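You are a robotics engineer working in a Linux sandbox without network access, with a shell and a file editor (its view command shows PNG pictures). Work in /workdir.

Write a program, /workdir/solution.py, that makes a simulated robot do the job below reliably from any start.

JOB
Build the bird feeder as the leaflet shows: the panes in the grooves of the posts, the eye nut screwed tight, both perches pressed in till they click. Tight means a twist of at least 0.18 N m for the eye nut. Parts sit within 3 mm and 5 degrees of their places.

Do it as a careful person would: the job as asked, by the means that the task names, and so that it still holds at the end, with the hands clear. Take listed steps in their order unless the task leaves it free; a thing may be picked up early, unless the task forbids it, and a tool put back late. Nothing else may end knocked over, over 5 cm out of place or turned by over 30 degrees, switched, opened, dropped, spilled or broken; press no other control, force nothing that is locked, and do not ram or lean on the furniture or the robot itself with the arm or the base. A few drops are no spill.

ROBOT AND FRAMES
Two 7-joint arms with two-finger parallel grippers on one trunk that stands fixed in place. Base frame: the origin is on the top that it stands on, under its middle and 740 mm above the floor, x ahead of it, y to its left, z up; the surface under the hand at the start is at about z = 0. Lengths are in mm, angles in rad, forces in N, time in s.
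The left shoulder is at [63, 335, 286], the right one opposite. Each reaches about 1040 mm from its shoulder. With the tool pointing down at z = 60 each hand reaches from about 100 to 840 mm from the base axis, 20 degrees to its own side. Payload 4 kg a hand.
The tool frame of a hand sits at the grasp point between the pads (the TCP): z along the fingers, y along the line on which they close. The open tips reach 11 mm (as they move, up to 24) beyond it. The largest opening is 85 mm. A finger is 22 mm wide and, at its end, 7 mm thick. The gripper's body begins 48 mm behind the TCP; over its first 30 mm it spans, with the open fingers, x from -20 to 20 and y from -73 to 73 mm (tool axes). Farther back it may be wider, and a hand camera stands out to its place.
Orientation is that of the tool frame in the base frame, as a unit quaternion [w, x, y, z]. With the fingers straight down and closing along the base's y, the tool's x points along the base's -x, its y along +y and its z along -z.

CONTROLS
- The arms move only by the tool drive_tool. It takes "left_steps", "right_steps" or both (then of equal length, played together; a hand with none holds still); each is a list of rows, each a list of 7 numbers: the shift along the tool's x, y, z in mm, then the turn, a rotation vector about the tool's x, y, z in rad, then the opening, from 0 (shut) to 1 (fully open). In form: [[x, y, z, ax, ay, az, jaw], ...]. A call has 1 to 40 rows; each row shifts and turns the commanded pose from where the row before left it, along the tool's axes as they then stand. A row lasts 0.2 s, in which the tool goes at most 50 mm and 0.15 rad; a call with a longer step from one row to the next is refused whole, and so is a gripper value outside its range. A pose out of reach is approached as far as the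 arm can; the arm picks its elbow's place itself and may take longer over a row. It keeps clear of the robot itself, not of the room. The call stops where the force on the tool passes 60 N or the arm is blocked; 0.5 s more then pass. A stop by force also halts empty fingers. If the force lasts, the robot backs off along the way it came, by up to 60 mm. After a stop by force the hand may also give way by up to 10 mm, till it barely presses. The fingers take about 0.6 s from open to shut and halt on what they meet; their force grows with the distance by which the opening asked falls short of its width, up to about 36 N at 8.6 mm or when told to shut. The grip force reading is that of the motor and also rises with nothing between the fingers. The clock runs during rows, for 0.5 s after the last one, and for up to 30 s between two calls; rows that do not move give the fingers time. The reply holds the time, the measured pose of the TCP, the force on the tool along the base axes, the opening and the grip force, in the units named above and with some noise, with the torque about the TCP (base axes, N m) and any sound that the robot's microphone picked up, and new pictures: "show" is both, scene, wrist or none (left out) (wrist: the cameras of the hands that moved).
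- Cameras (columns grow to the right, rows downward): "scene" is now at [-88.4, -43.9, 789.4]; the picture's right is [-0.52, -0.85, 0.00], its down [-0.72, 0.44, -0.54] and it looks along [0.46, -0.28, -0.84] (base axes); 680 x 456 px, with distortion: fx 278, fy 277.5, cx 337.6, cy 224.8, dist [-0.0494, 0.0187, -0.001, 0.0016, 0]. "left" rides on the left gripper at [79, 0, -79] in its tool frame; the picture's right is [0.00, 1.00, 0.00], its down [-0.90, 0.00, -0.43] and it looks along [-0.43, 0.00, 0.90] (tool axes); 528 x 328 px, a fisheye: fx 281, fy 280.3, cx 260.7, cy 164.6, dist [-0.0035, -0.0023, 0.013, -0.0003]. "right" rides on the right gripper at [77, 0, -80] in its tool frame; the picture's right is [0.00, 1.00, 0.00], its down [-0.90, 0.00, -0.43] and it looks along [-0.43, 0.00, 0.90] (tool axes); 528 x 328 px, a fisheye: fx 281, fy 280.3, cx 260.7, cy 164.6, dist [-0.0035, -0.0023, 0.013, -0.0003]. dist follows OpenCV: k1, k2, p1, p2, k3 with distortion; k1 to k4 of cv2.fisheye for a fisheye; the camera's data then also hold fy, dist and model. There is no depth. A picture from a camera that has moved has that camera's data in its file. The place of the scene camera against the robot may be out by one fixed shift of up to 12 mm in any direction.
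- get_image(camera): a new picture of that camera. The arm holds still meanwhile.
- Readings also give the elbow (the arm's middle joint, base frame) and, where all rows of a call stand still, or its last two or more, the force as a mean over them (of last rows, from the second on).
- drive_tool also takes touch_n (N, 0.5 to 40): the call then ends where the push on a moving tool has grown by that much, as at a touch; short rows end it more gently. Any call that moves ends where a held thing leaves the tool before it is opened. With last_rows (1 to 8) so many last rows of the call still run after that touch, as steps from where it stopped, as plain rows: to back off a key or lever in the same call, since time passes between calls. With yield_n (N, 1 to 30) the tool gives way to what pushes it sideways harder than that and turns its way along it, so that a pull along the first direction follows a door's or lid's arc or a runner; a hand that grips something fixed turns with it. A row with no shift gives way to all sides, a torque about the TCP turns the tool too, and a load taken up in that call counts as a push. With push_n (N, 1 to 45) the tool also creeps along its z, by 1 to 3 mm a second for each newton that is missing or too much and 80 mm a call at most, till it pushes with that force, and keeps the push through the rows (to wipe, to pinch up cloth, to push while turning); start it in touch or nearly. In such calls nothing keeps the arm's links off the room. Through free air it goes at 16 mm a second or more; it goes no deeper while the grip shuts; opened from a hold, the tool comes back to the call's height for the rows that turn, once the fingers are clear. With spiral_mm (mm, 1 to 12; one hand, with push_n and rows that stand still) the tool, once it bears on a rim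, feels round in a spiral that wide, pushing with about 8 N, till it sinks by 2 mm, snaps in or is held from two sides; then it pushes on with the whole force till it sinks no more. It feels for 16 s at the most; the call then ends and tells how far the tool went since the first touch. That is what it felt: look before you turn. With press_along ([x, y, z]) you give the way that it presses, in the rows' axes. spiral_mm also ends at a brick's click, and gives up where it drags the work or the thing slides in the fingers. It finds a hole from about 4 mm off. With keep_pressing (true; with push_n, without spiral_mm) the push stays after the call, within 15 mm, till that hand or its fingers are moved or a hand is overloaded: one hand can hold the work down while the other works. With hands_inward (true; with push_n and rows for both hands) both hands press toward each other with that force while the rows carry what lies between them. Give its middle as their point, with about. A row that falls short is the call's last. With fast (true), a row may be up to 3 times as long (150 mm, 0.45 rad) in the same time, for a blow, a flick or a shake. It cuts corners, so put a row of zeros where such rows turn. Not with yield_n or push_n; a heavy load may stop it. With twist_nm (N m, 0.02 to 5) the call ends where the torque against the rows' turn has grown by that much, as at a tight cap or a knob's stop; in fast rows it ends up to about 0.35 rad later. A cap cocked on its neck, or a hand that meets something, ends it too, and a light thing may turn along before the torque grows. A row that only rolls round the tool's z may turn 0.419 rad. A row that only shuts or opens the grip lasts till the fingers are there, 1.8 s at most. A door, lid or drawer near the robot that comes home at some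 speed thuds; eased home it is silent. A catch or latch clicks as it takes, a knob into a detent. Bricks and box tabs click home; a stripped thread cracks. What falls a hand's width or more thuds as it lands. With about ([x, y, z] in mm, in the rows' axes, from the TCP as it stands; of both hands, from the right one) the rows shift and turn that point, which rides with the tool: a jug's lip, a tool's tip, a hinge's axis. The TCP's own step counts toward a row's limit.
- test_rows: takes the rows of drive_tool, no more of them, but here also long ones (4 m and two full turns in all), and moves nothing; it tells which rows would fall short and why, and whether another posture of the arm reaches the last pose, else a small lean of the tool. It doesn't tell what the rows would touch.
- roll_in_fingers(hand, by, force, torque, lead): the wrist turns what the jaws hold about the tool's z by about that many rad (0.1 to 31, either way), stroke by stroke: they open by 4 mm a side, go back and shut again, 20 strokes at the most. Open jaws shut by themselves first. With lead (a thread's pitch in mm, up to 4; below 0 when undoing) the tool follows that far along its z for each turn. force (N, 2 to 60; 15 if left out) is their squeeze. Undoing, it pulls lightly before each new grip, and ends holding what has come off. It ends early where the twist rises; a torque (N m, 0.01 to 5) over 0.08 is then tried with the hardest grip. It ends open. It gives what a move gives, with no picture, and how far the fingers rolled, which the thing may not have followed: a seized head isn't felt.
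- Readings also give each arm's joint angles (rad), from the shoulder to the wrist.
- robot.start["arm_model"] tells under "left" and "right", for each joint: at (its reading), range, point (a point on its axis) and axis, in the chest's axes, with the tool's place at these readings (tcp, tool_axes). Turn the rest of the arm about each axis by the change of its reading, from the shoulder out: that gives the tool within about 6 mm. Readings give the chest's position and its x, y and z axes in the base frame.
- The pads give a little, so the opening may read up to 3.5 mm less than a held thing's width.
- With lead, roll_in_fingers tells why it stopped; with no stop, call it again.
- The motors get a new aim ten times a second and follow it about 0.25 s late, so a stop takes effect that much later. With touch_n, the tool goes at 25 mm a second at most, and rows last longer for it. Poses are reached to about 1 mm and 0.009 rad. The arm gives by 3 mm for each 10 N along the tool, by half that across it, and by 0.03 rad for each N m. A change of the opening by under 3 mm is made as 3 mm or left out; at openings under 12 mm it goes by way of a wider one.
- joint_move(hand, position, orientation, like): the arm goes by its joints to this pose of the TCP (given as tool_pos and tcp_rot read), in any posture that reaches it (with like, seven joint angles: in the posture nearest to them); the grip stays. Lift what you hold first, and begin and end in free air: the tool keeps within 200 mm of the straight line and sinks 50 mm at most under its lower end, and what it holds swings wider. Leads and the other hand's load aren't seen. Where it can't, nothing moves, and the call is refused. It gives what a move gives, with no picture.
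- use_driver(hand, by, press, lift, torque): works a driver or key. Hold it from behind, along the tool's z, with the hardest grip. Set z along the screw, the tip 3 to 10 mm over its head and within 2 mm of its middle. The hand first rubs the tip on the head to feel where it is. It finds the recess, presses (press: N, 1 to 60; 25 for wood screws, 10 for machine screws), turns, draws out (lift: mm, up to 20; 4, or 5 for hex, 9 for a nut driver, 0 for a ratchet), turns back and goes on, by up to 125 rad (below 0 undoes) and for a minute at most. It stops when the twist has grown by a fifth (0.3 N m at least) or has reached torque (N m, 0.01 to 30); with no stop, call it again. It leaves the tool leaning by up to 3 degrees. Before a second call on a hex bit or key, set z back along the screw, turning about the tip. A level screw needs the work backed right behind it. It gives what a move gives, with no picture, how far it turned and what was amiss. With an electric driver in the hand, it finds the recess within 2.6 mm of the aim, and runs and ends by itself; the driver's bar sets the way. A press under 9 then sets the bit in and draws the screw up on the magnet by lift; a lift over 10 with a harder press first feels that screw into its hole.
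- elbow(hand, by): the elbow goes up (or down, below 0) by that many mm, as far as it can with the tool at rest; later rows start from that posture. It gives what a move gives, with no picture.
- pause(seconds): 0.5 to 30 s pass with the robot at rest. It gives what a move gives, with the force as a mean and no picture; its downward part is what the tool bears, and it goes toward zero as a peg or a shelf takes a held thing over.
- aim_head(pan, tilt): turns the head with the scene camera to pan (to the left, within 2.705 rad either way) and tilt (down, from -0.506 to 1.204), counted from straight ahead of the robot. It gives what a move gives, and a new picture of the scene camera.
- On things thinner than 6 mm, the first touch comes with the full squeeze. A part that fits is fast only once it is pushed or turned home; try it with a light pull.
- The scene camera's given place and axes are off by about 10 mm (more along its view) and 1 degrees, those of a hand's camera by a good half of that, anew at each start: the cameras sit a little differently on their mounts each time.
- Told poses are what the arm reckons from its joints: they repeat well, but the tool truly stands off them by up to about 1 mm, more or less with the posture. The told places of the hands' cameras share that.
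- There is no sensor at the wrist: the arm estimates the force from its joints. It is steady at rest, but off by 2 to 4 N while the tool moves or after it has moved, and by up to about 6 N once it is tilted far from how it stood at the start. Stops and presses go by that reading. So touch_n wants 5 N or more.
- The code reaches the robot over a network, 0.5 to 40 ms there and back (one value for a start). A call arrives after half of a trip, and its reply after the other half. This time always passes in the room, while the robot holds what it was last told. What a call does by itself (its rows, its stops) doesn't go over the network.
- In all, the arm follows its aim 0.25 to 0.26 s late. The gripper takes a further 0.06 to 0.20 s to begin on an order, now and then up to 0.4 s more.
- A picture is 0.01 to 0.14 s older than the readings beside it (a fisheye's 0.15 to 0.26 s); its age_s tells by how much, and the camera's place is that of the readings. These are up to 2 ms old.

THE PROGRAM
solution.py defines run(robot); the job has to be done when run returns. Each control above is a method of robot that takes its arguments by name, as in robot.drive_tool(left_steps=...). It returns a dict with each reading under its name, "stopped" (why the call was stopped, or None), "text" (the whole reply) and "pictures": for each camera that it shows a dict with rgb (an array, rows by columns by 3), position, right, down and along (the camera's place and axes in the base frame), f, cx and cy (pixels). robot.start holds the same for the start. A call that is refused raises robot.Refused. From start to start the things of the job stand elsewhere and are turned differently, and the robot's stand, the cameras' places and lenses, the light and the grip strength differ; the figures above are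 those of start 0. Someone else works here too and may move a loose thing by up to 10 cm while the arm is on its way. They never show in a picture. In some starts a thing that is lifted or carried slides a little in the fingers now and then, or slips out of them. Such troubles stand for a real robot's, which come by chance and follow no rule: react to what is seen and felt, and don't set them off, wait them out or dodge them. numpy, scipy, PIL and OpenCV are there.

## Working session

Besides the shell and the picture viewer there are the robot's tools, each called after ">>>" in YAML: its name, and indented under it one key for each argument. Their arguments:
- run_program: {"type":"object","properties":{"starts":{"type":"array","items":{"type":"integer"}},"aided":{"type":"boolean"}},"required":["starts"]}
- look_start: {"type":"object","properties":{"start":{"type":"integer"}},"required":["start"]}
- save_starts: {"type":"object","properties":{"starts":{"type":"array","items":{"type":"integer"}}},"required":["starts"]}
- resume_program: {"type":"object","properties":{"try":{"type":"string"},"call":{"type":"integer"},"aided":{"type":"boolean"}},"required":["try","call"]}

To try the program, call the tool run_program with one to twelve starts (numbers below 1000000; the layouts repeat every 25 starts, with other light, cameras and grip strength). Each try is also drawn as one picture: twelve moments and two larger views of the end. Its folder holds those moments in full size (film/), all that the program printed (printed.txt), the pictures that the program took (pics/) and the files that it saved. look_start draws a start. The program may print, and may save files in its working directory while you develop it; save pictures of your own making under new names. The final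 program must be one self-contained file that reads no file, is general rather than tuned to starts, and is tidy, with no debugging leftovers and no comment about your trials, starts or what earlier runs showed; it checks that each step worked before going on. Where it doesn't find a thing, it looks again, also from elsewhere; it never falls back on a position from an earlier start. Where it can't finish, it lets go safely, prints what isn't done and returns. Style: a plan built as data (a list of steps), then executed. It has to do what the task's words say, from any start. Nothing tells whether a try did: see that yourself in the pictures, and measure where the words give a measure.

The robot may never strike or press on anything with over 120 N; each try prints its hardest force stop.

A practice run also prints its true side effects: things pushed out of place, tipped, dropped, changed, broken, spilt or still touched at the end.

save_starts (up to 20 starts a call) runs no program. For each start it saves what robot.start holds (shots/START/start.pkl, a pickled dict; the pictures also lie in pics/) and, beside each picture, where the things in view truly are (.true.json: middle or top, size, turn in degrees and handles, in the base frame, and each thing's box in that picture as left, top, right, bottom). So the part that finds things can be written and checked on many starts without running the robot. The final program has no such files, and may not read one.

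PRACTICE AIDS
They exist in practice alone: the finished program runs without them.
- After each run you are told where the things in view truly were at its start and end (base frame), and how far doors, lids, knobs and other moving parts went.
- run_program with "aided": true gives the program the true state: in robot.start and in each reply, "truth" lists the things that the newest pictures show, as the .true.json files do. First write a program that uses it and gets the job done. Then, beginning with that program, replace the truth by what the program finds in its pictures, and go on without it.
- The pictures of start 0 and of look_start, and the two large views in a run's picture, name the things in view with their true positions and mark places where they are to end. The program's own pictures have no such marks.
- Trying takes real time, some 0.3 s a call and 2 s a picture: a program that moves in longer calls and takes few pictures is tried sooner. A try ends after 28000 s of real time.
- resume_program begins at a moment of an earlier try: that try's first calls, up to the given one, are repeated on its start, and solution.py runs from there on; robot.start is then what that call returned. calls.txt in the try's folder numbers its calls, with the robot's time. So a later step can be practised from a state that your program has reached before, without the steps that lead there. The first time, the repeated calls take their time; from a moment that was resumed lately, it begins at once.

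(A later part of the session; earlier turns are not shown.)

View /workdir/m_end2.png

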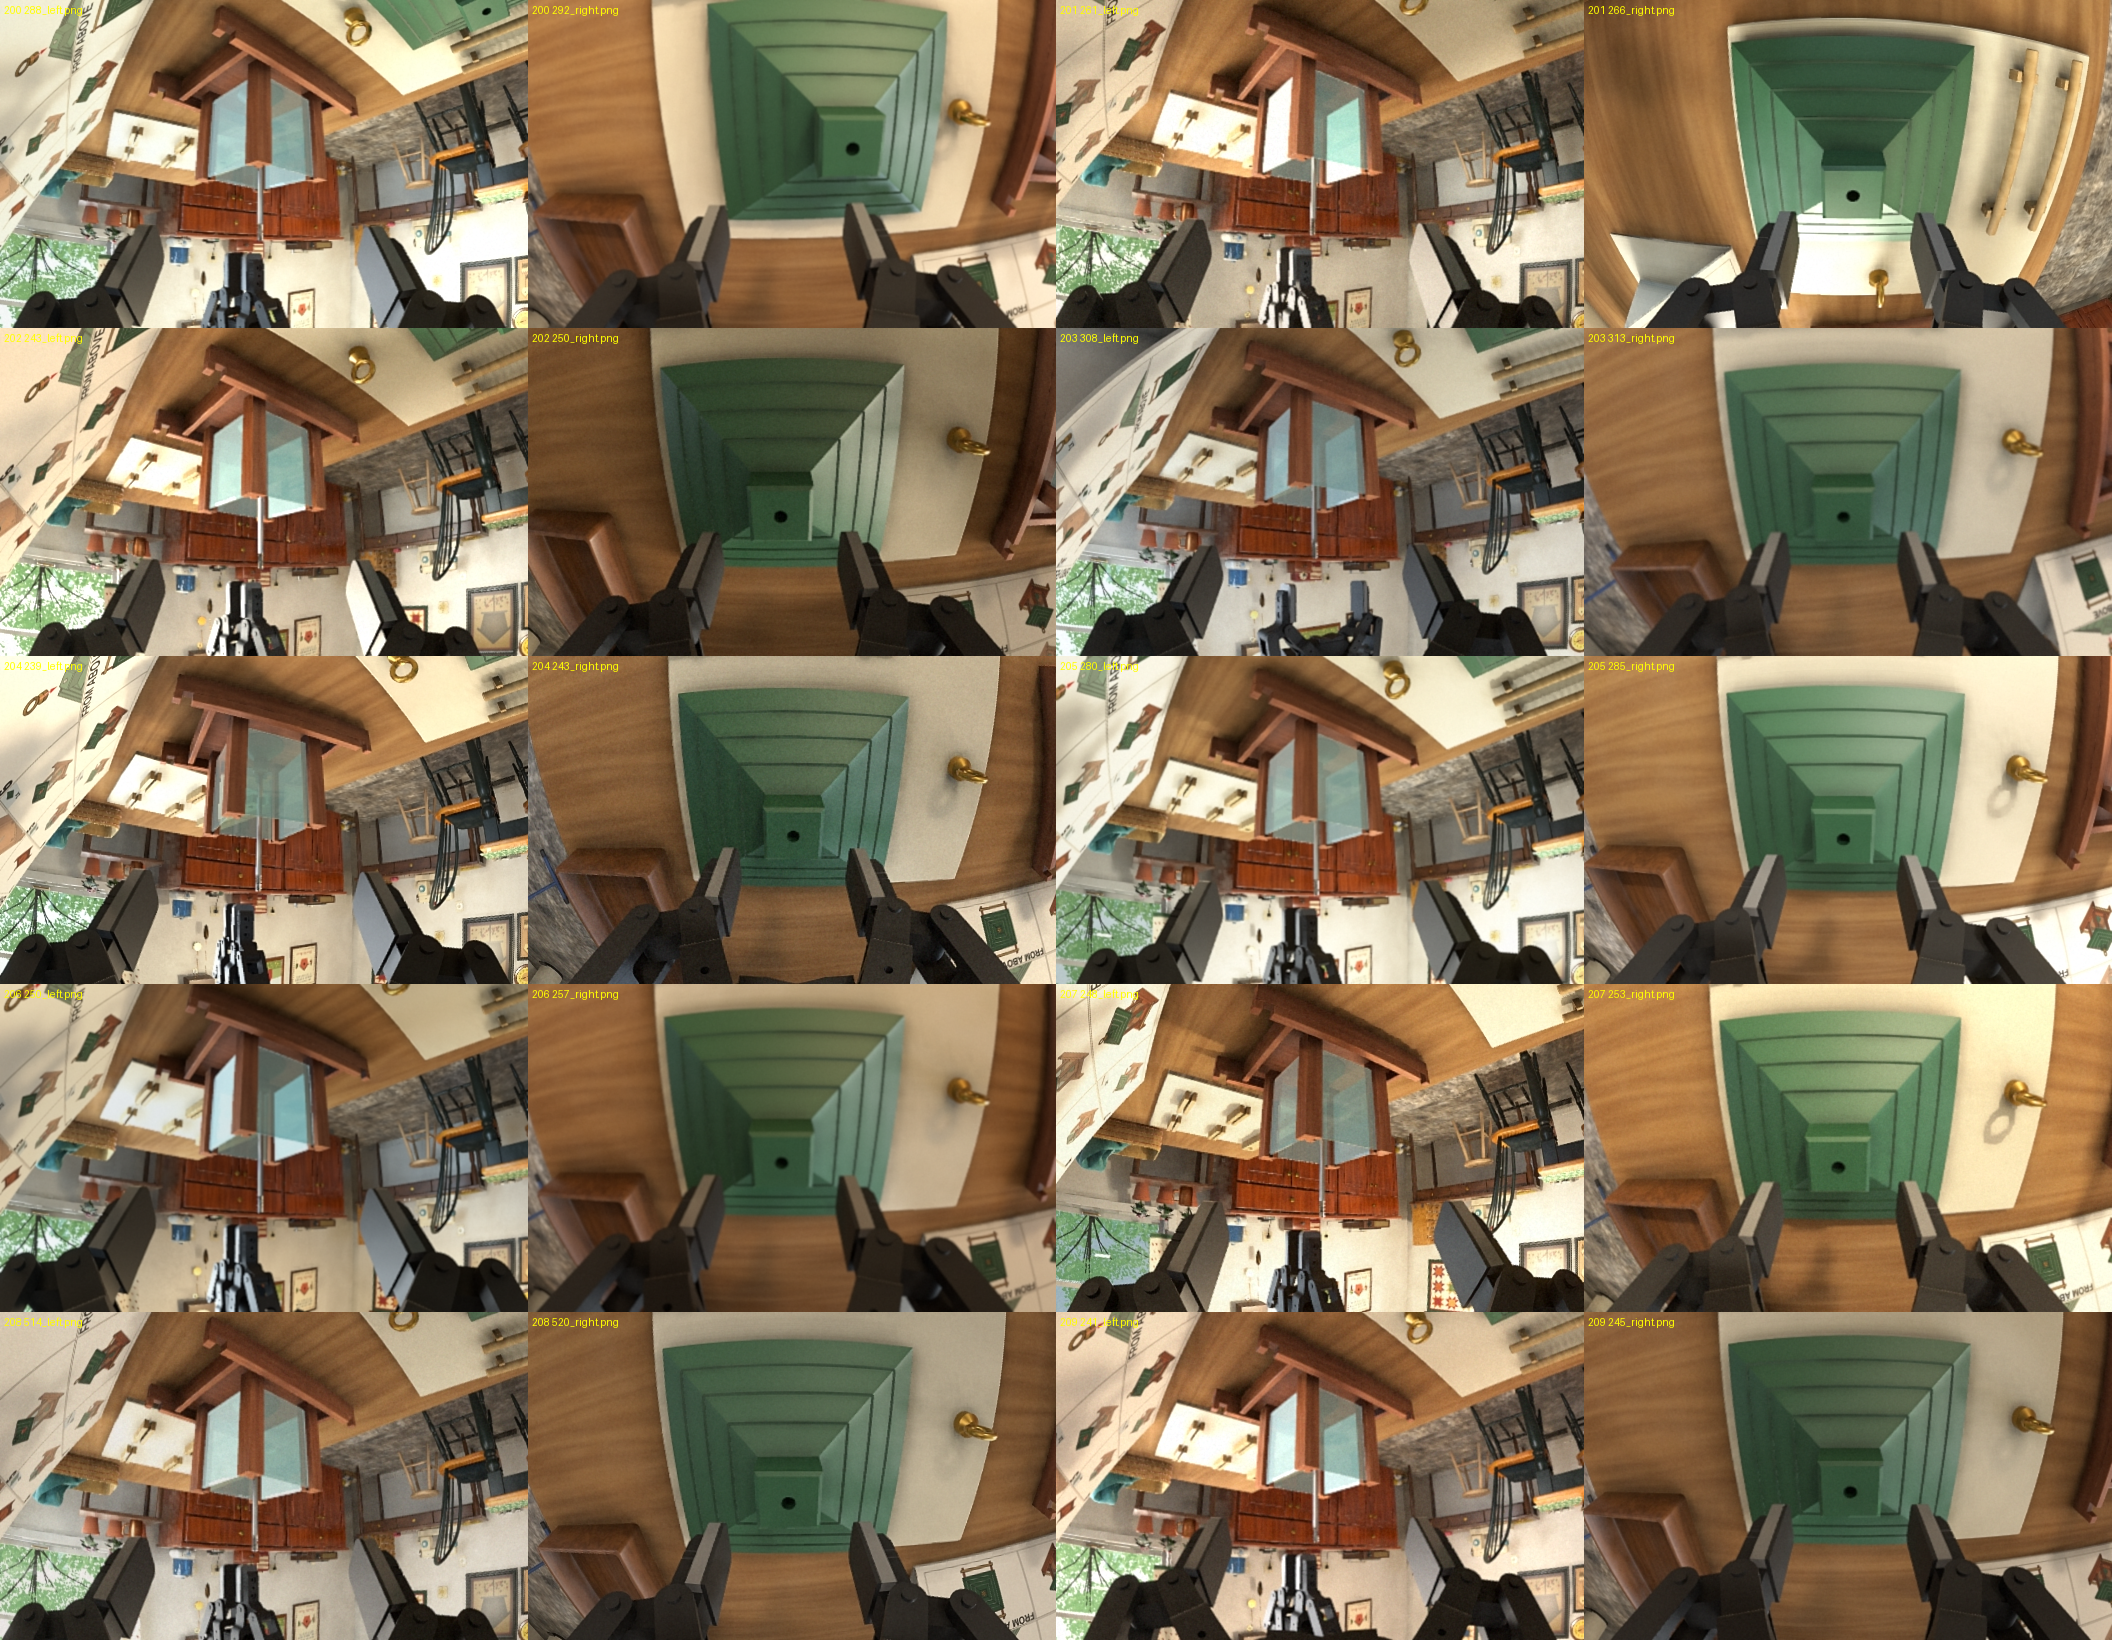

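>>> run_program:
  starts: [210,211,212,213,214,215,216,217,218,219,220,221]

```text
start 210: the program ran to its end; ended at 913 s after 436 calls; force stops 0; side effects: none; picture: runs/059_start210/film.png
truly, at the start (base frame, mm): bird feeder floor middle [538.0, -210.0, 101.0], turned 104.0 degrees; seed cone middle [635.0, -25.0, 28.0], turned 89.0 degrees; grooved post middle [627.0, -590.0, 76.0], turned 92.0 degrees; feeder pane middle [418.0, -439.0, 58.0], turned 92.0 degrees; grooved post middle [624.0, -525.0, 76.0], turned 92.0 degrees; feeder pane middle [423.0, -563.0, 58.0], turned 92.0 degrees; grooved post middle [621.0, -460.0, 76.0], turned -178.0 degrees; feeder pane middle [518.0, -435.0, 58.0], turned 92.0 degrees; grooved post middle [619.0, -395.0, 76.0], turned 2.0 degrees; feeder pane middle [523.0, -559.0, 58.0], turned 92.0 degrees; feeder roof middle [472.0, 107.0, 42.0], turned 89.0 degrees; eye nut middle [500.0, -33.0, 27.0], turned 89.0 degrees; round perch middle [603.0, 110.0, 21.0], turned 89.0 degrees; round perch middle [653.0, 110.0, 21.0], turned 89.0 degrees; cream parts board middle [518.0, -497.0, 13.0], turned 92.0 degrees; leaflet middle [250.0, -220.0, 133.0], turned 90.0 degrees
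truly, at the end (base frame, mm): bird feeder floor middle [538.0, -211.0, 101.0], turned 103.0 degrees; seed cone middle [538.0, -212.0, 38.0], turned -170.0 degrees; grooved post middle [504.0, -267.0, 67.0], turned 14.0 degrees; feeder pane middle [494.0, -222.0, 80.0], turned -77.0 degrees; grooved post middle [594.0, -246.0, 67.0], turned 105.0 degrees; feeder pane middle [549.0, -257.0, 80.0], turned -167.0 degrees; grooved post middle [572.0, -156.0, 67.0], turned -167.0 degrees; feeder pane middle [583.0, -201.0, 80.0], turned 103.0 degrees; grooved post middle [483.0, -177.0, 67.0], turned -77.0 degrees; feeder pane middle [528.0, -167.0, 80.0], turned -167.0 degrees; feeder roof middle [539.0, -211.0, 161.0], turned 104.0 degrees; eye nut middle [538.0, -211.0, 214.0], turned 39.0 degrees; round perch middle [433.0, -236.0, 27.0], turned 103.0 degrees; round perch middle [643.0, -187.0, 27.0], turned 103.0 degrees; teal t-shirt middle [264.0, -746.0, 44.0], its own corners (two of the hem, then the upper outer ends) [[257.0, -748.0, 33.0], [251.0, -743.0, 7.0], [325.0, -756.0, 6.0], [181.0, -777.0, 6.0]], the middle of its top edge [262.0, -804.0, 7.0], 15% lying open; cream parts board middle [518.0, -497.0, 13.0], turned 92.0 degrees
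The eye nut took a twist of 0.42 N m.
The bird feeder is built.

start 211: the program ran to its end; ended at 884 s after 417 calls; force stops 0; side effects: none; picture: runs/059_start211/film.png
truly, at the start (base frame, mm): bird feeder floor middle [511.0, -220.0, 101.0], turned 92.0 degrees; seed cone middle [638.0, -34.0, 28.0], turned 86.0 degrees; grooved post middle [637.0, -576.0, 76.0], turned 92.0 degrees; feeder pane middle [430.0, -423.0, 58.0], turned 92.0 degrees; grooved post middle [635.0, -511.0, 76.0], turned 92.0 degrees; feeder pane middle [433.0, -546.0, 58.0], turned 92.0 degrees; grooved post middle [633.0, -446.0, 76.0], turned -178.0 degrees; feeder pane middle [529.0, -420.0, 58.0], turned 92.0 degrees; grooved post middle [631.0, -381.0, 76.0], turned 2.0 degrees; feeder pane middle [533.0, -544.0, 58.0], turned 92.0 degrees; feeder roof middle [481.0, 107.0, 42.0], turned 86.0 degrees; eye nut middle [502.0, -35.0, 27.0], turned 86.0 degrees; round perch middle [612.0, 103.0, 21.0], turned 86.0 degrees; round perch middle [662.0, 100.0, 21.0], turned 86.0 degrees; leaflet middle [246.0, -287.0, 133.0], turned 86.0 degrees; cream parts board middle [529.0, -482.0, 13.0], turned 92.0 degrees
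truly, at the end (base frame, mm): bird feeder floor middle [512.0, -220.0, 101.0], turned 91.0 degrees; seed cone middle [512.0, -220.0, 38.0], turned 72.0 degrees; grooved post middle [467.0, -267.0, 67.0], turned 1.0 degrees; feeder pane middle [466.0, -221.0, 80.0], turned 91.0 degrees; grooved post middle [559.0, -264.0, 67.0], turned 91.0 degrees; feeder pane middle [513.0, -266.0, 80.0], turned -178.0 degrees; grooved post middle [465.0, -175.0, 67.0], turned -88.0 degrees; feeder pane middle [558.0, -218.0, 80.0], turned -89.0 degrees; grooved post middle [557.0, -172.0, 67.0], turned -179.0 degrees; feeder pane middle [511.0, -174.0, 80.0], turned -178.0 degrees; feeder roof middle [512.0, -220.0, 161.0], turned 92.0 degrees; eye nut middle [512.0, -220.0, 214.0], turned 38.0 degrees; round perch middle [619.0, -217.0, 27.0], turned 91.0 degrees; round perch middle [404.0, -222.0, 27.0], turned 91.0 degrees; teal t-shirt middle [264.0, -746.0, 44.0], its own corners (two of the hem, then the upper outer ends) [[257.0, -748.0, 33.0], [251.0, -743.0, 7.0], [325.0, -756.0, 6.0], [181.0, -777.0, 6.0]], the middle of its top edge [262.0, -804.0, 7.0], 15% lying open; cream parts board middle [529.0, -482.0, 13.0], turned 92.0 degrees
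The eye nut took a twist of 0.37 N m.
The bird feeder is built.

start 212: the program ran to its end; ended at 962 s after 470 calls; force stops 0; side effects: none; picture: runs/059_start212/film.png
truly, at the start (base frame, mm): bird feeder floor middle [539.0, -229.0, 101.0], turned 103.0 degrees; seed cone middle [639.0, -8.0, 28.0], turned 91.0 degrees; grooved post middle [635.0, -613.0, 76.0], turned 90.0 degrees; feeder pane middle [432.0, -453.0, 58.0], turned 90.0 degrees; grooved post middle [635.0, -548.0, 76.0], turned 90.0 degrees; feeder pane middle [432.0, -577.0, 58.0], turned 90.0 degrees; grooved post middle [635.0, -483.0, 76.0], turned 180.0 degrees; feeder pane middle [532.0, -453.0, 58.0], turned 90.0 degrees; grooved post middle [635.0, -418.0, 76.0], turned 0.0 degrees; feeder pane middle [532.0, -577.0, 58.0], turned 90.0 degrees; feeder roof middle [473.0, 120.0, 42.0], turned 91.0 degrees; eye nut middle [505.0, -19.0, 27.0], turned 91.0 degrees; round perch middle [603.0, 127.0, 21.0], turned 91.0 degrees; round perch middle [653.0, 128.0, 21.0], turned 91.0 degrees; cream parts board middle [530.0, -515.0, 13.0], turned 90.0 degrees; leaflet middle [264.0, -250.0, 133.0], turned 91.0 degrees
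truly, at the end (base frame, mm): bird feeder floor middle [539.0, -230.0, 101.0], turned 103.0 degrees; seed cone middle [539.0, -229.0, 38.0], turned 68.0 degrees; grooved post middle [504.0, -286.0, 67.0], turned 13.0 degrees; feeder pane middle [494.0, -241.0, 80.0], turned -77.0 degrees; grooved post middle [594.0, -264.0, 67.0], turned 104.0 degrees; feeder pane middle [549.0, -275.0, 80.0], turned -167.0 degrees; grooved post middle [573.0, -175.0, 67.0], turned -166.0 degrees; feeder pane middle [584.0, -220.0, 80.0], turned -77.0 degrees; grooved post middle [483.0, -196.0, 67.0], turned -77.0 degrees; feeder roof middle [539.0, -231.0, 161.0], turned 13.0 degrees; eye nut middle [539.0, -230.0, 214.0], turned 57.0 degrees; round perch middle [434.0, -255.0, 27.0], turned 103.0 degrees; round perch middle [644.0, -205.0, 27.0], turned 103.0 degrees; teal t-shirt middle [264.0, -746.0, 44.0], its own corners (two of the hem, then the upper outer ends) [[257.0, -748.0, 33.0], [251.0, -743.0, 7.0], [325.0, -756.0, 6.0], [181.0, -777.0, 6.0]], the middle of its top edge [262.0, -804.0, 7.0], 15% lying open; cream parts board middle [530.0, -515.0, 13.0], turned 90.0 degrees; splint basket middle [270.0, -752.0, 28.0], turned 90.0 degrees
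The eye nut took a twist of 0.40 N m.
The bird feeder is built.

start 213: the program ran to its end; ended at 1229 s after 583 calls; force stops 0; side effects: none; picture: runs/059_start213/film.png
truly, at the start (base frame, mm): bird feeder floor middle [526.0, -216.0, 101.0], turned 75.0 degrees; seed cone middle [640.0, -28.0, 28.0], turned 91.0 degrees; grooved post middle [635.0, -613.0, 76.0], turned 90.0 degrees; feeder pane middle [432.0, -453.0, 58.0], turned 90.0 degrees; grooved post middle [635.0, -548.0, 76.0], turned 90.0 degrees; feeder pane middle [432.0, -577.0, 58.0], turned 90.0 degrees; grooved post middle [635.0, -483.0, 76.0], turned 180.0 degrees; feeder pane middle [532.0, -453.0, 58.0], turned 90.0 degrees; grooved post middle [635.0, -418.0, 76.0], turned 0.0 degrees; feeder pane middle [532.0, -577.0, 58.0], turned 90.0 degrees; feeder roof middle [472.0, 98.0, 42.0], turned 91.0 degrees; eye nut middle [505.0, -41.0, 27.0], turned 91.0 degrees; round perch middle [602.0, 106.0, 21.0], turned 91.0 degrees; round perch middle [652.0, 107.0, 21.0], turned 91.0 degrees; cream parts board middle [530.0, -515.0, 13.0], turned 90.0 degrees; cream parts board middle [533.0, 59.0, 11.0], turned 91.0 degrees
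truly, at the end (base frame, mm): bird feeder floor middle [525.0, -217.0, 101.0], turned 73.0 degrees; seed cone middle [525.0, -217.0, 38.0], turned 64.0 degrees; grooved post middle [556.0, -275.0, 67.0], turned 74.0 degrees; grooved post middle [468.0, -248.0, 67.0], turned -17.0 degrees; feeder pane middle [512.0, -262.0, 80.0], turned 163.0 degrees; feeder pane middle [481.0, -205.0, 80.0], turned -107.0 degrees; grooved post middle [494.0, -160.0, 67.0], turned -106.0 degrees; feeder roof middle [525.0, -218.0, 161.0], turned 73.0 degrees; eye nut middle [525.0, -217.0, 214.0], turned 10.0 degrees; round perch middle [421.0, -186.0, 27.0], turned 73.0 degrees; round perch middle [628.0, -248.0, 27.0], turned 73.0 degrees; teal t-shirt middle [264.0, -746.0, 44.0], its own corners (two of the hem, then the upper outer ends) [[257.0, -748.0, 33.0], [251.0, -743.0, 7.0], [325.0, -756.0, 6.0], [181.0, -777.0, 6.0]], the middle of its top edge [262.0, -804.0, 7.0], 15% lying open; cream parts board middle [530.0, -515.0, 13.0], turned 90.0 degrees; splint basket middle [270.0, -752.0, 28.0], turned 90.0 degrees; scrap tray middle [280.0, 315.0, 23.0], turned 90.0 degrees; leaflet middle [251.0, -259.0, 133.0], turned 86.0 degrees
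set the roof on: the roof is not where it was seen
The eye nut took a twist of 0.36 N m.
lay perch 2 in its notches: the perch does not go in
lay perch 2 in its notches: the perch does not go in
The bird feeder is built.

start 214: the program ran to its end; ended at 1108 s after 555 calls; force stops 0; side effects: none; picture: runs/059_start214/film.png
truly, at the start (base frame, mm): bird feeder floor middle [504.0, -190.0, 101.0], turned 89.0 degrees; seed cone middle [636.0, -15.0, 28.0], turned 89.0 degrees; grooved post middle [627.0, -599.0, 76.0], turned 91.0 degrees; feeder pane middle [421.0, -444.0, 58.0], turned 91.0 degrees; grooved post middle [626.0, -534.0, 76.0], turned 91.0 degrees; feeder pane middle [424.0, -568.0, 58.0], turned 91.0 degrees; grooved post middle [624.0, -469.0, 76.0], turned -179.0 degrees; feeder pane middle [521.0, -442.0, 58.0], turned 91.0 degrees; grooved post middle [623.0, -404.0, 76.0], turned 1.0 degrees; feeder pane middle [524.0, -566.0, 58.0], turned 91.0 degrees; feeder roof middle [472.0, 117.0, 42.0], turned 89.0 degrees; eye nut middle [500.0, -23.0, 27.0], turned 89.0 degrees; round perch middle [603.0, 121.0, 21.0], turned 89.0 degrees; round perch middle [653.0, 120.0, 21.0], turned 89.0 degrees; cream parts board middle [520.0, -504.0, 13.0], turned 91.0 degrees; cream parts board middle [531.0, 76.0, 11.0], turned 89.0 degrees
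truly, at the end (base frame, mm): bird feeder floor middle [505.0, -190.0, 101.0], turned 88.0 degrees; seed cone middle [505.0, -190.0, 38.0], turned 28.0 degrees; grooved post middle [550.0, -238.0, 67.0], turned 88.0 degrees; feeder pane middle [551.0, -192.0, 80.0], turned -92.0 degrees; grooved post middle [458.0, -235.0, 67.0], turned -2.0 degrees; feeder pane middle [504.0, -236.0, 80.0], turned 178.0 degrees; grooved post middle [552.0, -146.0, 67.0], turned 178.0 degrees; feeder pane middle [459.0, -189.0, 80.0], turned 88.0 degrees; grooved post middle [460.0, -143.0, 67.0], turned -91.0 degrees; feeder pane middle [507.0, -144.0, 80.0], turned 178.0 degrees; feeder roof middle [505.0, -191.0, 161.0], turned 89.0 degrees; eye nut middle [505.0, -190.0, 214.0], turned 43.0 degrees; round perch middle [613.0, -193.0, 27.0], turned 88.0 degrees; round perch middle [397.0, -187.0, 27.0], turned 88.0 degrees; teal t-shirt middle [264.0, -745.0, 44.0], its own corners (two of the hem, then the upper outer ends) [[257.0, -748.0, 33.0], [251.0, -743.0, 7.0], [325.0, -756.0, 6.0], [181.0, -777.0, 6.0]], the middle of its top edge [262.0, -804.0, 7.0], 15% lying open; cream parts board middle [520.0, -504.0, 13.0], turned 91.0 degrees
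The eye nut took a twist of 0.38 N m.
press perch 2 in: the perch did not click
press perch 2 in: the perch did not click
press perch 2 in: the perch did not click
press perch 2 in: the perch did not click
The bird feeder is built.

start 215: the program ran to its end; ended at 967 s after 481 calls; force stops 0; side effects: none; picture: runs/059_start215/film.png
truly, at the start (base frame, mm): bird feeder floor middle [519.0, -231.0, 101.0], turned 97.0 degrees; seed cone middle [637.0, -27.0, 28.0], turned 88.0 degrees; grooved post middle [628.0, -605.0, 76.0], turned 88.0 degrees; feeder pane middle [431.0, -438.0, 58.0], turned 88.0 degrees; grooved post middle [631.0, -540.0, 76.0], turned 88.0 degrees; feeder pane middle [427.0, -562.0, 58.0], turned 88.0 degrees; grooved post middle [633.0, -475.0, 76.0], turned 178.0 degrees; feeder pane middle [531.0, -442.0, 58.0], turned 88.0 degrees; grooved post middle [635.0, -410.0, 76.0], turned -2.0 degrees; feeder pane middle [527.0, -566.0, 58.0], turned 88.0 degrees; feeder roof middle [476.0, 109.0, 42.0], turned 88.0 degrees; eye nut middle [502.0, -32.0, 27.0], turned 88.0 degrees; round perch middle [607.0, 110.0, 21.0], turned 88.0 degrees; round perch middle [657.0, 108.0, 21.0], turned 88.0 degrees; cream parts board middle [527.0, -504.0, 13.0], turned 88.0 degrees; leaflet middle [253.0, -216.0, 133.0], turned 88.0 degrees
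truly, at the end (base frame, mm): bird feeder floor middle [519.0, -230.0, 101.0], turned 97.0 degrees; seed cone middle [519.0, -230.0, 38.0], turned 35.0 degrees; grooved post middle [479.0, -282.0, 67.0], turned 7.0 degrees; feeder pane middle [473.0, -236.0, 80.0], turned 97.0 degrees; grooved post middle [570.0, -270.0, 67.0], turned 97.0 degrees; feeder pane middle [525.0, -276.0, 80.0], turned -173.0 degrees; grooved post middle [559.0, -179.0, 67.0], turned -173.0 degrees; feeder pane middle [565.0, -225.0, 80.0], turned -83.0 degrees; grooved post middle [467.0, -191.0, 67.0], turned -83.0 degrees; feeder roof middle [519.0, -231.0, 161.0], turned 98.0 degrees; eye nut middle [519.0, -230.0, 214.0], turned 59.0 degrees; round perch middle [411.0, -243.0, 27.0], turned 97.0 degrees; round perch middle [626.0, -217.0, 27.0], turned 97.0 degrees; teal t-shirt middle [264.0, -746.0, 44.0], its own corners (two of the hem, then the upper outer ends) [[257.0, -748.0, 33.0], [251.0, -743.0, 7.0], [325.0, -756.0, 6.0], [181.0, -777.0, 6.0]], the middle of its top edge [262.0, -804.0, 7.0], 15% lying open; cream parts board middle [527.0, -504.0, 13.0], turned 88.0 degrees; splint basket middle [270.0, -752.0, 28.0], turned 90.0 degrees
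set the seed cone over the rod: the fingers missed the seed cone
The eye nut took a twist of 0.43 N m.
The bird feeder is built.

start 216: the program ran to its end; ended at 1005 s after 472 calls; force stops 0; side effects: none; picture: runs/059_start216/film.png
truly, at the start (base frame, mm): bird feeder floor middle [513.0, -219.0, 101.0], turned 92.0 degrees; seed cone middle [627.0, -52.0, 28.0], turned 82.0 degrees; grooved post middle [622.0, -577.0, 76.0], turned 86.0 degrees; feeder pane middle [431.0, -403.0, 58.0], turned 86.0 degrees; grooved post middle [627.0, -512.0, 76.0], turned 86.0 degrees; feeder pane middle [422.0, -527.0, 58.0], turned 86.0 degrees; grooved post middle [631.0, -447.0, 76.0], turned 176.0 degrees; feeder pane middle [531.0, -410.0, 58.0], turned 86.0 degrees; grooved post middle [636.0, -382.0, 76.0], turned -4.0 degrees; feeder pane middle [522.0, -534.0, 58.0], turned 86.0 degrees; feeder roof middle [482.0, 101.0, 42.0], turned 82.0 degrees; eye nut middle [492.0, -42.0, 27.0], turned 82.0 degrees; round perch middle [612.0, 87.0, 21.0], turned 82.0 degrees; round perch middle [662.0, 80.0, 21.0], turned 82.0 degrees; cream parts board middle [536.0, 53.0, 11.0], turned 82.0 degrees; cream parts board middle [524.0, -472.0, 13.0], turned 86.0 degrees
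truly, at the end (base frame, mm): bird feeder floor middle [513.0, -218.0, 101.0], turned 91.0 degrees; seed cone middle [513.0, -217.0, 38.0], turned 52.0 degrees; grooved post middle [468.0, -265.0, 67.0], turned 2.0 degrees; feeder pane middle [559.0, -216.0, 80.0], turned 91.0 degrees; grooved post middle [560.0, -263.0, 67.0], turned 93.0 degrees; feeder pane middle [512.0, -172.0, 80.0], turned -178.0 degrees; grooved post middle [466.0, -173.0, 67.0], turned -88.0 degrees; feeder pane middle [514.0, -264.0, 80.0], turned 2.0 degrees; grooved post middle [558.0, -171.0, 67.0], turned -178.0 degrees; feeder pane middle [467.0, -219.0, 80.0], turned 91.0 degrees; feeder roof middle [514.0, -218.0, 161.0], turned 91.0 degrees; eye nut middle [513.0, -218.0, 214.0], turned 49.0 degrees; round perch middle [621.0, -215.0, 27.0], turned 91.0 degrees; round perch middle [405.0, -221.0, 27.0], turned 91.0 degrees; teal t-shirt middle [264.0, -746.0, 44.0], its own corners (two of the hem, then the upper outer ends) [[257.0, -748.0, 33.0], [251.0, -743.0, 7.0], [325.0, -756.0, 6.0], [181.0, -777.0, 6.0]], the middle of its top edge [262.0, -804.0, 7.0], 15% lying open; cream parts board middle [524.0, -472.0, 13.0], turned 86.0 degrees
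slide pane 1 into its grooves: the part slipped out of the fingers
slide pane 2 into its grooves: the part slipped out of the fingers
The eye nut took a twist of 0.34 N m.
The bird feeder is built.

start 217: the program ran to its end; ended at 863 s after 402 calls; force stops 0; side effects: none; picture: runs/059_start217/film.png
truly, at the start (base frame, mm): bird feeder floor middle [528.0, -230.0, 101.0], turned 100.0 degrees; seed cone middle [624.0, -35.0, 28.0], turned 80.0 degrees; grooved post middle [620.0, -610.0, 76.0], turned 90.0 degrees; feeder pane middle [418.0, -450.0, 58.0], turned 90.0 degrees; grooved post middle [620.0, -545.0, 76.0], turned 90.0 degrees; feeder pane middle [418.0, -574.0, 58.0], turned 90.0 degrees; grooved post middle [621.0, -480.0, 76.0], turned 180.0 degrees; feeder pane middle [518.0, -451.0, 58.0], turned 90.0 degrees; grooved post middle [621.0, -415.0, 76.0], turned 0.0 degrees; feeder pane middle [518.0, -575.0, 58.0], turned 90.0 degrees; feeder roof middle [485.0, 123.0, 42.0], turned 80.0 degrees; eye nut middle [489.0, -21.0, 27.0], turned 80.0 degrees; round perch middle [614.0, 104.0, 21.0], turned 80.0 degrees; round perch middle [664.0, 95.0, 21.0], turned 80.0 degrees; leaflet middle [244.0, -229.0, 133.0], turned 92.0 degrees; cream parts board middle [537.0, 72.0, 11.0], turned 80.0 degrees
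truly, at the end (base frame, mm): bird feeder floor middle [525.0, -232.0, 101.0], turned 100.0 degrees; seed cone middle [526.0, -232.0, 38.0], turned -167.0 degrees; grooved post middle [488.0, -285.0, 67.0], turned 10.0 degrees; feeder pane middle [480.0, -239.0, 80.0], turned -80.0 degrees; grooved post middle [579.0, -269.0, 67.0], turned 100.0 degrees; feeder pane middle [534.0, -277.0, 80.0], turned -170.0 degrees; grooved post middle [563.0, -178.0, 67.0], turned -170.0 degrees; feeder pane middle [571.0, -224.0, 80.0], turned 100.0 degrees; grooved post middle [472.0, -194.0, 67.0], turned -80.0 degrees; feeder roof middle [526.0, -232.0, 161.0], turned 100.0 degrees; eye nut middle [525.0, -232.0, 214.0], turned 38.0 degrees; round perch middle [419.0, -250.0, 27.0], turned 100.0 degrees; round perch middle [632.0, -214.0, 27.0], turned 100.0 degrees; teal t-shirt middle [264.0, -746.0, 44.0], its own corners (two of the hem, then the upper outer ends) [[257.0, -748.0, 33.0], [251.0, -743.0, 7.0], [325.0, -756.0, 6.0], [181.0, -777.0, 6.0]], the middle of its top edge [262.0, -804.0, 7.0], 15% lying open; cream parts board middle [515.0, -513.0, 13.0], turned 90.0 degrees; splint basket middle [270.0, -752.0, 28.0], turned 90.0 degrees
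The eye nut took a twist of 0.57 N m.
The bird feeder is built.

start 218: the program ran to its end; ended at 837 s after 393 calls; force stops 0; side effects: none; picture: runs/059_start218/film.png
truly, at the start (base frame, mm): bird feeder floor middle [522.0, -249.0, 101.0], turned 87.0 degrees; seed cone middle [631.0, -25.0, 28.0], turned 85.0 degrees; grooved post middle [632.0, -606.0, 76.0], turned 88.0 degrees; feeder pane middle [435.0, -439.0, 58.0], turned 88.0 degrees; grooved post middle [635.0, -541.0, 76.0], turned 88.0 degrees; feeder pane middle [431.0, -563.0, 58.0], turned 88.0 degrees; grooved post middle [637.0, -476.0, 76.0], turned 178.0 degrees; feeder pane middle [535.0, -442.0, 58.0], turned 88.0 degrees; grooved post middle [639.0, -411.0, 76.0], turned -2.0 degrees; feeder pane middle [531.0, -566.0, 58.0], turned 88.0 degrees; feeder roof middle [477.0, 118.0, 42.0], turned 85.0 degrees; eye nut middle [495.0, -24.0, 27.0], turned 85.0 degrees; round perch middle [607.0, 113.0, 21.0], turned 85.0 degrees; round perch middle [657.0, 109.0, 21.0], turned 85.0 degrees; leaflet middle [250.0, -214.0, 133.0], turned 90.0 degrees; cream parts board middle [533.0, 74.0, 11.0], turned 85.0 degrees
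truly, at the end (base frame, mm): bird feeder floor middle [522.0, -249.0, 101.0], turned 87.0 degrees; seed cone middle [522.0, -250.0, 38.0], turned -157.0 degrees; grooved post middle [566.0, -298.0, 67.0], turned 87.0 degrees; feeder pane middle [568.0, -252.0, 80.0], turned -93.0 degrees; grooved post middle [474.0, -293.0, 67.0], turned -3.0 degrees; feeder pane middle [520.0, -296.0, 80.0], turned 177.0 degrees; grooved post middle [570.0, -206.0, 67.0], turned 177.0 degrees; feeder pane middle [477.0, -247.0, 80.0], turned -93.0 degrees; grooved post middle [479.0, -201.0, 67.0], turned -93.0 degrees; feeder roof middle [522.0, -250.0, 161.0], turned 87.0 degrees; eye nut middle [522.0, -249.0, 214.0], turned 38.0 degrees; round perch middle [414.0, -244.0, 27.0], turned 87.0 degrees; round perch middle [630.0, -255.0, 27.0], turned 87.0 degrees; teal t-shirt middle [264.0, -746.0, 44.0], its own corners (two of the hem, then the upper outer ends) [[257.0, -748.0, 33.0], [251.0, -743.0, 7.0], [325.0, -756.0, 6.0], [181.0, -777.0, 6.0]], the middle of its top edge [262.0, -804.0, 7.0], 15% lying open; cream parts board middle [531.0, -504.0, 13.0], turned 88.0 degrees; splint basket middle [270.0, -752.0, 28.0], turned 90.0 degrees
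The eye nut took a twist of 0.36 N m.
The bird feeder is built.

start 219: the program ran to its end; ended at 883 s after 403 calls; force stops 0; side effects: none; picture: runs/059_start219/film.png
truly, at the start (base frame, mm): bird feeder floor middle [527.0, -245.0, 101.0], turned 99.0 degrees; seed cone middle [640.0, -31.0, 28.0], turned 89.0 degrees; grooved post middle [635.0, -613.0, 76.0], turned 90.0 degrees; feeder pane middle [432.0, -453.0, 58.0], turned 90.0 degrees; grooved post middle [635.0, -548.0, 76.0], turned 90.0 degrees; feeder pane middle [432.0, -577.0, 58.0], turned 90.0 degrees; grooved post middle [635.0, -483.0, 76.0], turned 180.0 degrees; feeder pane middle [532.0, -453.0, 58.0], turned 90.0 degrees; grooved post middle [635.0, -418.0, 76.0], turned 0.0 degrees; feeder pane middle [532.0, -577.0, 58.0], turned 90.0 degrees; feeder roof middle [477.0, 101.0, 42.0], turned 89.0 degrees; eye nut middle [505.0, -39.0, 27.0], turned 89.0 degrees; round perch middle [607.0, 104.0, 21.0], turned 89.0 degrees; round perch middle [657.0, 104.0, 21.0], turned 89.0 degrees; cream parts board middle [530.0, -515.0, 13.0], turned 90.0 degrees; teal t-shirt middle [264.0, -746.0, 44.0], its own corners (two of the hem, then the upper outer ends) [[257.0, -748.0, 33.0], [251.0, -743.0, 7.0], [325.0, -756.0, 6.0], [181.0, -777.0, 6.0]], the middle of its top edge [262.0, -804.0, 7.0], 15% lying open
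truly, at the end (base frame, mm): bird feeder floor middle [526.0, -245.0, 101.0], turned 98.0 degrees; seed cone middle [526.0, -246.0, 38.0], turned 178.0 degrees; grooved post middle [488.0, -298.0, 67.0], turned 8.0 degrees; feeder pane middle [481.0, -253.0, 80.0], turned -81.0 degrees; grooved post middle [579.0, -285.0, 67.0], turned 98.0 degrees; feeder pane middle [534.0, -291.0, 80.0], turned -171.0 degrees; grooved post middle [565.0, -193.0, 67.0], turned -170.0 degrees; feeder pane middle [572.0, -239.0, 80.0], turned 98.0 degrees; grooved post middle [474.0, -207.0, 67.0], turned -83.0 degrees; feeder roof middle [527.0, -246.0, 161.0], turned 98.0 degrees; eye nut middle [526.0, -245.0, 214.0], turned 60.0 degrees; round perch middle [419.0, -261.0, 27.0], turned 98.0 degrees; round perch middle [633.0, -230.0, 27.0], turned 98.0 degrees; teal t-shirt middle [264.0, -746.0, 44.0], its own corners (two of the hem, then the upper outer ends) [[257.0, -748.0, 33.0], [251.0, -743.0, 7.0], [325.0, -756.0, 6.0], [181.0, -777.0, 6.0]], the middle of its top edge [262.0, -804.0, 7.0], 15% lying open; cream parts board middle [530.0, -515.0, 13.0], turned 90.0 degrees; splint basket middle [270.0, -752.0, 28.0], turned 90.0 degrees
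The eye nut took a twist of 0.33 N m.
The bird feeder is built.

start 220: the program ran to its end; ended at 840 s after 388 calls; force stops 0; side effects: none; picture: runs/059_start220/film.png
truly, at the start (base frame, mm): bird feeder floor middle [508.0, -267.0, 101.0], turned 100.0 degrees; seed cone middle [636.0, -22.0, 28.0], turned 87.0 degrees; grooved post middle [635.0, -613.0, 76.0], turned 90.0 degrees; feeder pane middle [432.0, -453.0, 58.0], turned 90.0 degrees; grooved post middle [635.0, -548.0, 76.0], turned 90.0 degrees; feeder pane middle [432.0, -577.0, 58.0], turned 90.0 degrees; grooved post middle [635.0, -482.0, 76.0], turned 180.0 degrees; feeder pane middle [532.0, -453.0, 58.0], turned 90.0 degrees; grooved post middle [635.0, -418.0, 76.0], turned 0.0 degrees; feeder pane middle [532.0, -577.0, 58.0], turned 90.0 degrees; feeder roof middle [479.0, 117.0, 42.0], turned 87.0 degrees; eye nut middle [501.0, -24.0, 27.0], turned 87.0 degrees; round perch middle [610.0, 114.0, 21.0], turned 87.0 degrees; round perch middle [660.0, 111.0, 21.0], turned 87.0 degrees; cream parts board middle [537.0, 74.0, 11.0], turned 87.0 degrees; cream parts board middle [530.0, -515.0, 13.0], turned 90.0 degrees
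truly, at the end (base frame, mm): bird feeder floor middle [505.0, -267.0, 101.0], turned 99.0 degrees; seed cone middle [506.0, -266.0, 38.0], turned 49.0 degrees; grooved post middle [467.0, -320.0, 67.0], turned 9.0 degrees; feeder pane middle [460.0, -274.0, 80.0], turned 100.0 degrees; grooved post middle [558.0, -305.0, 67.0], turned 99.0 degrees; feeder pane middle [513.0, -312.0, 80.0], turned -171.0 degrees; grooved post middle [543.0, -214.0, 67.0], turned -171.0 degrees; feeder pane middle [550.0, -259.0, 80.0], turned 99.0 degrees; grooved post middle [452.0, -229.0, 67.0], turned -80.0 degrees; feeder pane middle [498.0, -221.0, 80.0], turned -170.0 degrees; feeder roof middle [505.0, -268.0, 161.0], turned 100.0 degrees; eye nut middle [505.0, -267.0, 214.0], turned 49.0 degrees; round perch middle [612.0, -249.0, 27.0], turned 99.0 degrees; round perch middle [399.0, -284.0, 27.0], turned -81.0 degrees; teal t-shirt middle [264.0, -745.0, 44.0], its own corners (two of the hem, then the upper outer ends) [[257.0, -748.0, 33.0], [251.0, -743.0, 7.0], [325.0, -756.0, 6.0], [181.0, -777.0, 6.0]], the middle of its top edge [262.0, -804.0, 7.0], 15% lying open; cream parts board middle [530.0, -515.0, 13.0], turned 90.0 degrees
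The eye nut took a twist of 0.35 N m.
The bird feeder is built.

start 221: the program ran to its end; ended at 926 s after 426 calls; force stops 0; side effects: none; picture: runs/059_start221/film.png
truly, at the start (base frame, mm): bird feeder floor middle [514.0, -242.0, 101.0], turned 84.0 degrees; seed cone middle [639.0, -13.0, 28.0], turned 89.0 degrees; grooved post middle [634.0, -597.0, 76.0], turned 92.0 degrees; feeder pane middle [425.0, -446.0, 58.0], turned 92.0 degrees; grooved post middle [632.0, -532.0, 76.0], turned 92.0 degrees; feeder pane middle [430.0, -570.0, 58.0], turned 92.0 degrees; grooved post middle [629.0, -467.0, 76.0], turned -178.0 degrees; feeder pane middle [525.0, -442.0, 58.0], turned 92.0 degrees; grooved post middle [626.0, -402.0, 76.0], turned 2.0 degrees; feeder pane middle [530.0, -565.0, 58.0], turned 92.0 degrees; feeder roof middle [478.0, 121.0, 42.0], turned 89.0 degrees; eye nut middle [504.0, -19.0, 27.0], turned 89.0 degrees; round perch middle [608.0, 123.0, 21.0], turned 89.0 degrees; round perch middle [658.0, 122.0, 21.0], turned 89.0 degrees; cream parts board middle [525.0, -504.0, 13.0], turned 92.0 degrees; leaflet middle [244.0, -253.0, 133.0], turned 86.0 degrees
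truly, at the end (base frame, mm): bird feeder floor middle [513.0, -242.0, 101.0], turned 83.0 degrees; seed cone middle [513.0, -242.0, 38.0], turned 67.0 degrees; grooved post middle [553.0, -293.0, 67.0], turned 84.0 degrees; feeder pane middle [558.0, -248.0, 80.0], turned -97.0 degrees; grooved post middle [462.0, -282.0, 67.0], turned -7.0 degrees; feeder pane middle [507.0, -288.0, 80.0], turned 173.0 degrees; grooved post middle [564.0, -201.0, 67.0], turned 174.0 degrees; feeder pane middle [467.0, -237.0, 80.0], turned -97.0 degrees; grooved post middle [472.0, -191.0, 67.0], turned -97.0 degrees; feeder roof middle [513.0, -243.0, 161.0], turned 83.0 degrees; eye nut middle [513.0, -242.0, 214.0], turned 37.0 degrees; round perch middle [406.0, -229.0, 27.0], turned 83.0 degrees; round perch middle [620.0, -255.0, 27.0], turned 83.0 degrees; teal t-shirt middle [264.0, -746.0, 44.0], its own corners (two of the hem, then the upper outer ends) [[257.0, -748.0, 33.0], [251.0, -743.0, 7.0], [325.0, -756.0, 6.0], [181.0, -777.0, 6.0]], the middle of its top edge [262.0, -804.0, 7.0], 15% lying open; cream parts board middle [525.0, -504.0, 13.0], turned 92.0 degrees; splint basket middle [270.0, -752.0, 28.0], turned 90.0 degrees
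The eye nut took a twist of 0.36 N m.
The bird feeder is built.
```

```bash
cd /workdir && ls src && grep -n "click" -n src/*.py && sed -n '/^def click_in/,/^def [a-z_]*(/p' src/*.py
```

```text
10_geometry.py
20_parts.py
25_kinds.py
30_vision.py
35_search.py
40_arm.py
50_bench.py
55_looking.py
60_handling.py
70_steps.py
80_plan.py
src/50_bench.py:21:    fast: bool = False          # clicked in, or not to be moved again
src/70_steps.py:148:def click_in(bench, count):
src/70_steps.py:168:                raise Trouble("the perch did not click")
src/80_plan.py:18:    ("press perch 1 in", click_in, 1),
src/80_plan.py:20:    ("press perch 2 in", click_in, 2),
def click_in(bench, count):
    """Presses the perch that lies loose in its notches, harder and harder till it snaps."""
    install(bench, PERCHES, count)
    for perch in bench.built(PERCHES):
        if not perch.fast and not bench.snapped:
            tool, arm = fingertips_on(bench, perch), bench.arm
            bench.set_fingers(0)
            bench.travel(raised(tool, 10))
            bench.unchecked = perch
            arm.move(raised(tool, -5), step=1.5, touch_n=6)
            note("touch", (arm.pose - tool)[:3, 3], arm.force)
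            at_rest = arm.force
            for force in (15, 25, 35, 45):
                if not bench.snapped and arm.error(tool) < 5:
                    drift = (arm.pose - tool)[:3, 3] - 0.3 * (arm.force - at_rest)
                    arm.move(shift(*-drift[:2]) @ arm.aim)
                    arm.press(force)
                    note("pressed", force, (arm.pose - tool)[:3, 3], arm.force)
            arm.lift(12)
            if not bench.snapped:
                raise Trouble("the perch did not click")
        perch.fast = True
    if bench.unchecked:
        inspect(bench)


def withdraw(bench):
```

```bash
cd /workdir && tail -n 190 runs/059_start214/calls.txt | awk '{printf "%s ", $0; if (NR%4==0) print ""}'; ls runs/059_start214/pics | grep png | tail -20 | tr '\n' ' '
```

```text
366 743.8 s drive_tool 367 744.7 s drive_tool 368 745.6 s drive_tool 369 746.7 s drive_tool 
370 752.5 s drive_tool 371 754.1 s drive_tool 372 759.4 s drive_tool 373 760.3 s drive_tool 
374 761.4 s drive_tool 375 763.6 s drive_tool 376 764.8 s drive_tool 377 765.7 s drive_tool 
378 766.6 s drive_tool 379 767.9 s drive_tool 380 769.5 s drive_tool 381 770.9 s drive_tool 
382 771.8 s drive_tool 383 772.7 s drive_tool 384 773.8 s drive_tool 385 775.4 s drive_tool 
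386 777.0 s drive_tool 387 777.7 s drive_tool 388 779.0 s drive_tool 389 780.0 s drive_tool 
390 780.8 s drive_tool 391 787.4 s drive_tool 392 790.4 s drive_tool 393 793.0 s drive_tool 
394 795.6 s drive_tool 395 796.5 s drive_tool 396 797.4 s drive_tool 397 798.1 s drive_tool 
398 799.7 s drive_tool 399 801.2 s drive_tool 400 802.3 s drive_tool 401 803.8 s drive_tool 
402 807.6 s elbow 403 809.7 s drive_tool 404 811.6 s drive_tool 405 812.5 s drive_tool 
406 813.2 s drive_tool 407 818.2 s drive_tool 408 818.9 s drive_tool 409 820.4 s drive_tool 
410 822.5 s drive_tool 411 823.5 s drive_tool 412 824.8 s drive_tool 413 829.4 s drive_tool 
414 830.3 s drive_tool 415 831.2 s drive_tool 416 834.4 s drive_tool 417 835.1 s drive_tool 
418 836.8 s drive_tool 419 839.9 s drive_tool 420 844.5 s drive_tool 421 845.6 s elbow 
422 848.1 s drive_tool 423 849.8 s drive_tool 424 852.6 s drive_tool 425 853.6 s drive_tool 
426 854.7 s drive_tool 427 856.2 s drive_tool 428 857.5 s drive_tool 429 861.6 s drive_tool 
430 864.2 s drive_tool 431 867.4 s drive_tool 432 868.1 s drive_tool 433 873.6 s drive_tool 
434 876.9 s drive_tool 435 880.2 s drive_tool 436 880.9 s drive_tool 437 882.5 s elbow 
438 884.9 s drive_tool 439 886.4 s drive_tool 440 887.9 s drive_tool 441 888.8 s drive_tool 
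442 890.3 s drive_tool 443 894.6 s elbow 444 897.5 s drive_tool 445 898.7 s elbow 
446 901.6 s drive_tool 447 902.3 s drive_tool 448 906.4 s drive_tool 449 907.1 s drive_tool 
450 908.6 s drive_tool 451 910.6 s drive_tool 452 911.5 s drive_tool 453 912.8 s drive_tool 
454 917.2 s drive_tool 455 920.2 s drive_tool 456 921.0 s drive_tool 457 922.4 s drive_tool 
458 925.3 s drive_tool 459 931.5 s drive_tool 460 934.2 s drive_tool 461 935.1 s drive_tool 
462 936.2 s drive_tool 463 937.1 s drive_tool 464 938.2 s drive_tool 465 939.2 s drive_tool 
466 940.3 s drive_tool 467 941.2 s drive_tool 468 942.3 s drive_tool 469 943.9 s drive_tool 
470 945.2 s drive_tool 471 946.5 s drive_tool 472 947.6 s drive_tool 473 953.8 s drive_tool 
474 956.8 s drive_tool 475 957.5 s drive_tool 476 960.9 s drive_tool 477 967.1 s drive_tool 
478 969.8 s drive_tool 479 970.7 s drive_tool 480 971.8 s drive_tool 481 972.7 s drive_tool 
482 973.9 s drive_tool 483 974.8 s drive_tool 484 975.9 s drive_tool 485 976.8 s drive_tool 
486 977.9 s drive_tool 487 979.4 s drive_tool 488 980.8 s drive_tool 489 982.1 s drive_tool 
490 983.2 s drive_tool 491 989.6 s drive_tool 492 992.4 s drive_tool 493 993.1 s drive_tool 
494 996.5 s drive_tool 495 1002.6 s drive_tool 496 1005.4 s drive_tool 497 1006.4 s drive_tool 
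498 1007.5 s drive_tool 499 1008.4 s drive_tool 500 1009.5 s drive_tool 501 1010.4 s drive_tool 
502 1011.5 s drive_tool 503 1012.5 s drive_tool 504 1013.6 s drive_tool 505 1015.1 s drive_tool 
506 1016.4 s drive_tool 507 1017.7 s drive_tool 508 1018.8 s drive_tool 509 1024.6 s drive_tool 
510 1025.5 s drive_tool 511 1028.5 s drive_tool 512 1029.3 s drive_tool 513 1032.6 s drive_tool 
514 1038.3 s drive_tool 515 1039.2 s drive_tool 516 1042.0 s drive_tool 517 1042.9 s drive_tool 
518 1044.0 s drive_tool 519 1045.0 s drive_tool 520 1046.1 s drive_tool 521 1047.0 s drive_tool 
522 1048.1 s drive_tool 523 1049.0 s drive_tool 524 1050.1 s drive_tool 525 1051.7 s drive_tool 
526 1053.0 s drive_tool 527 1054.3 s drive_tool 528 1055.4 s drive_tool 529 1061.5 s drive_tool 
530 1062.4 s drive_tool 531 1063.3 s drive_tool 532 1066.2 s drive_tool 533 1066.9 s drive_tool 
534 1070.1 s drive_tool 535 1076.0 s drive_tool 536 1077.0 s drive_tool 537 1077.9 s drive_tool 
538 1080.6 s drive_tool 539 1081.5 s drive_tool 540 1082.6 s drive_tool 541 1083.5 s drive_tool 
542 1084.7 s drive_tool 543 1085.6 s drive_tool 544 1086.7 s drive_tool 545 1087.6 s drive_tool 
546 1088.7 s drive_tool 547 1090.3 s drive_tool 548 1091.6 s drive_tool 549 1092.9 s drive_tool 
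550 1094.0 s drive_tool 551 1100.2 s drive_tool 552 1103.2 s drive_tool 553 1104.1 s drive_tool 
554 1104.8 s drive_tool 555 1107.9 s drive_tool 259_right.png 268_right.png 271_right.png 278_right.png 285_right.png 439_right.png 446_left.png 455_left.png 458_left.png 467_right.png 483_right.png 487_left.png 498_left.png 500_left.png 508_right.png 528_right.png 546_right.png 566_right.png 588_right.png 609_right.png 
```

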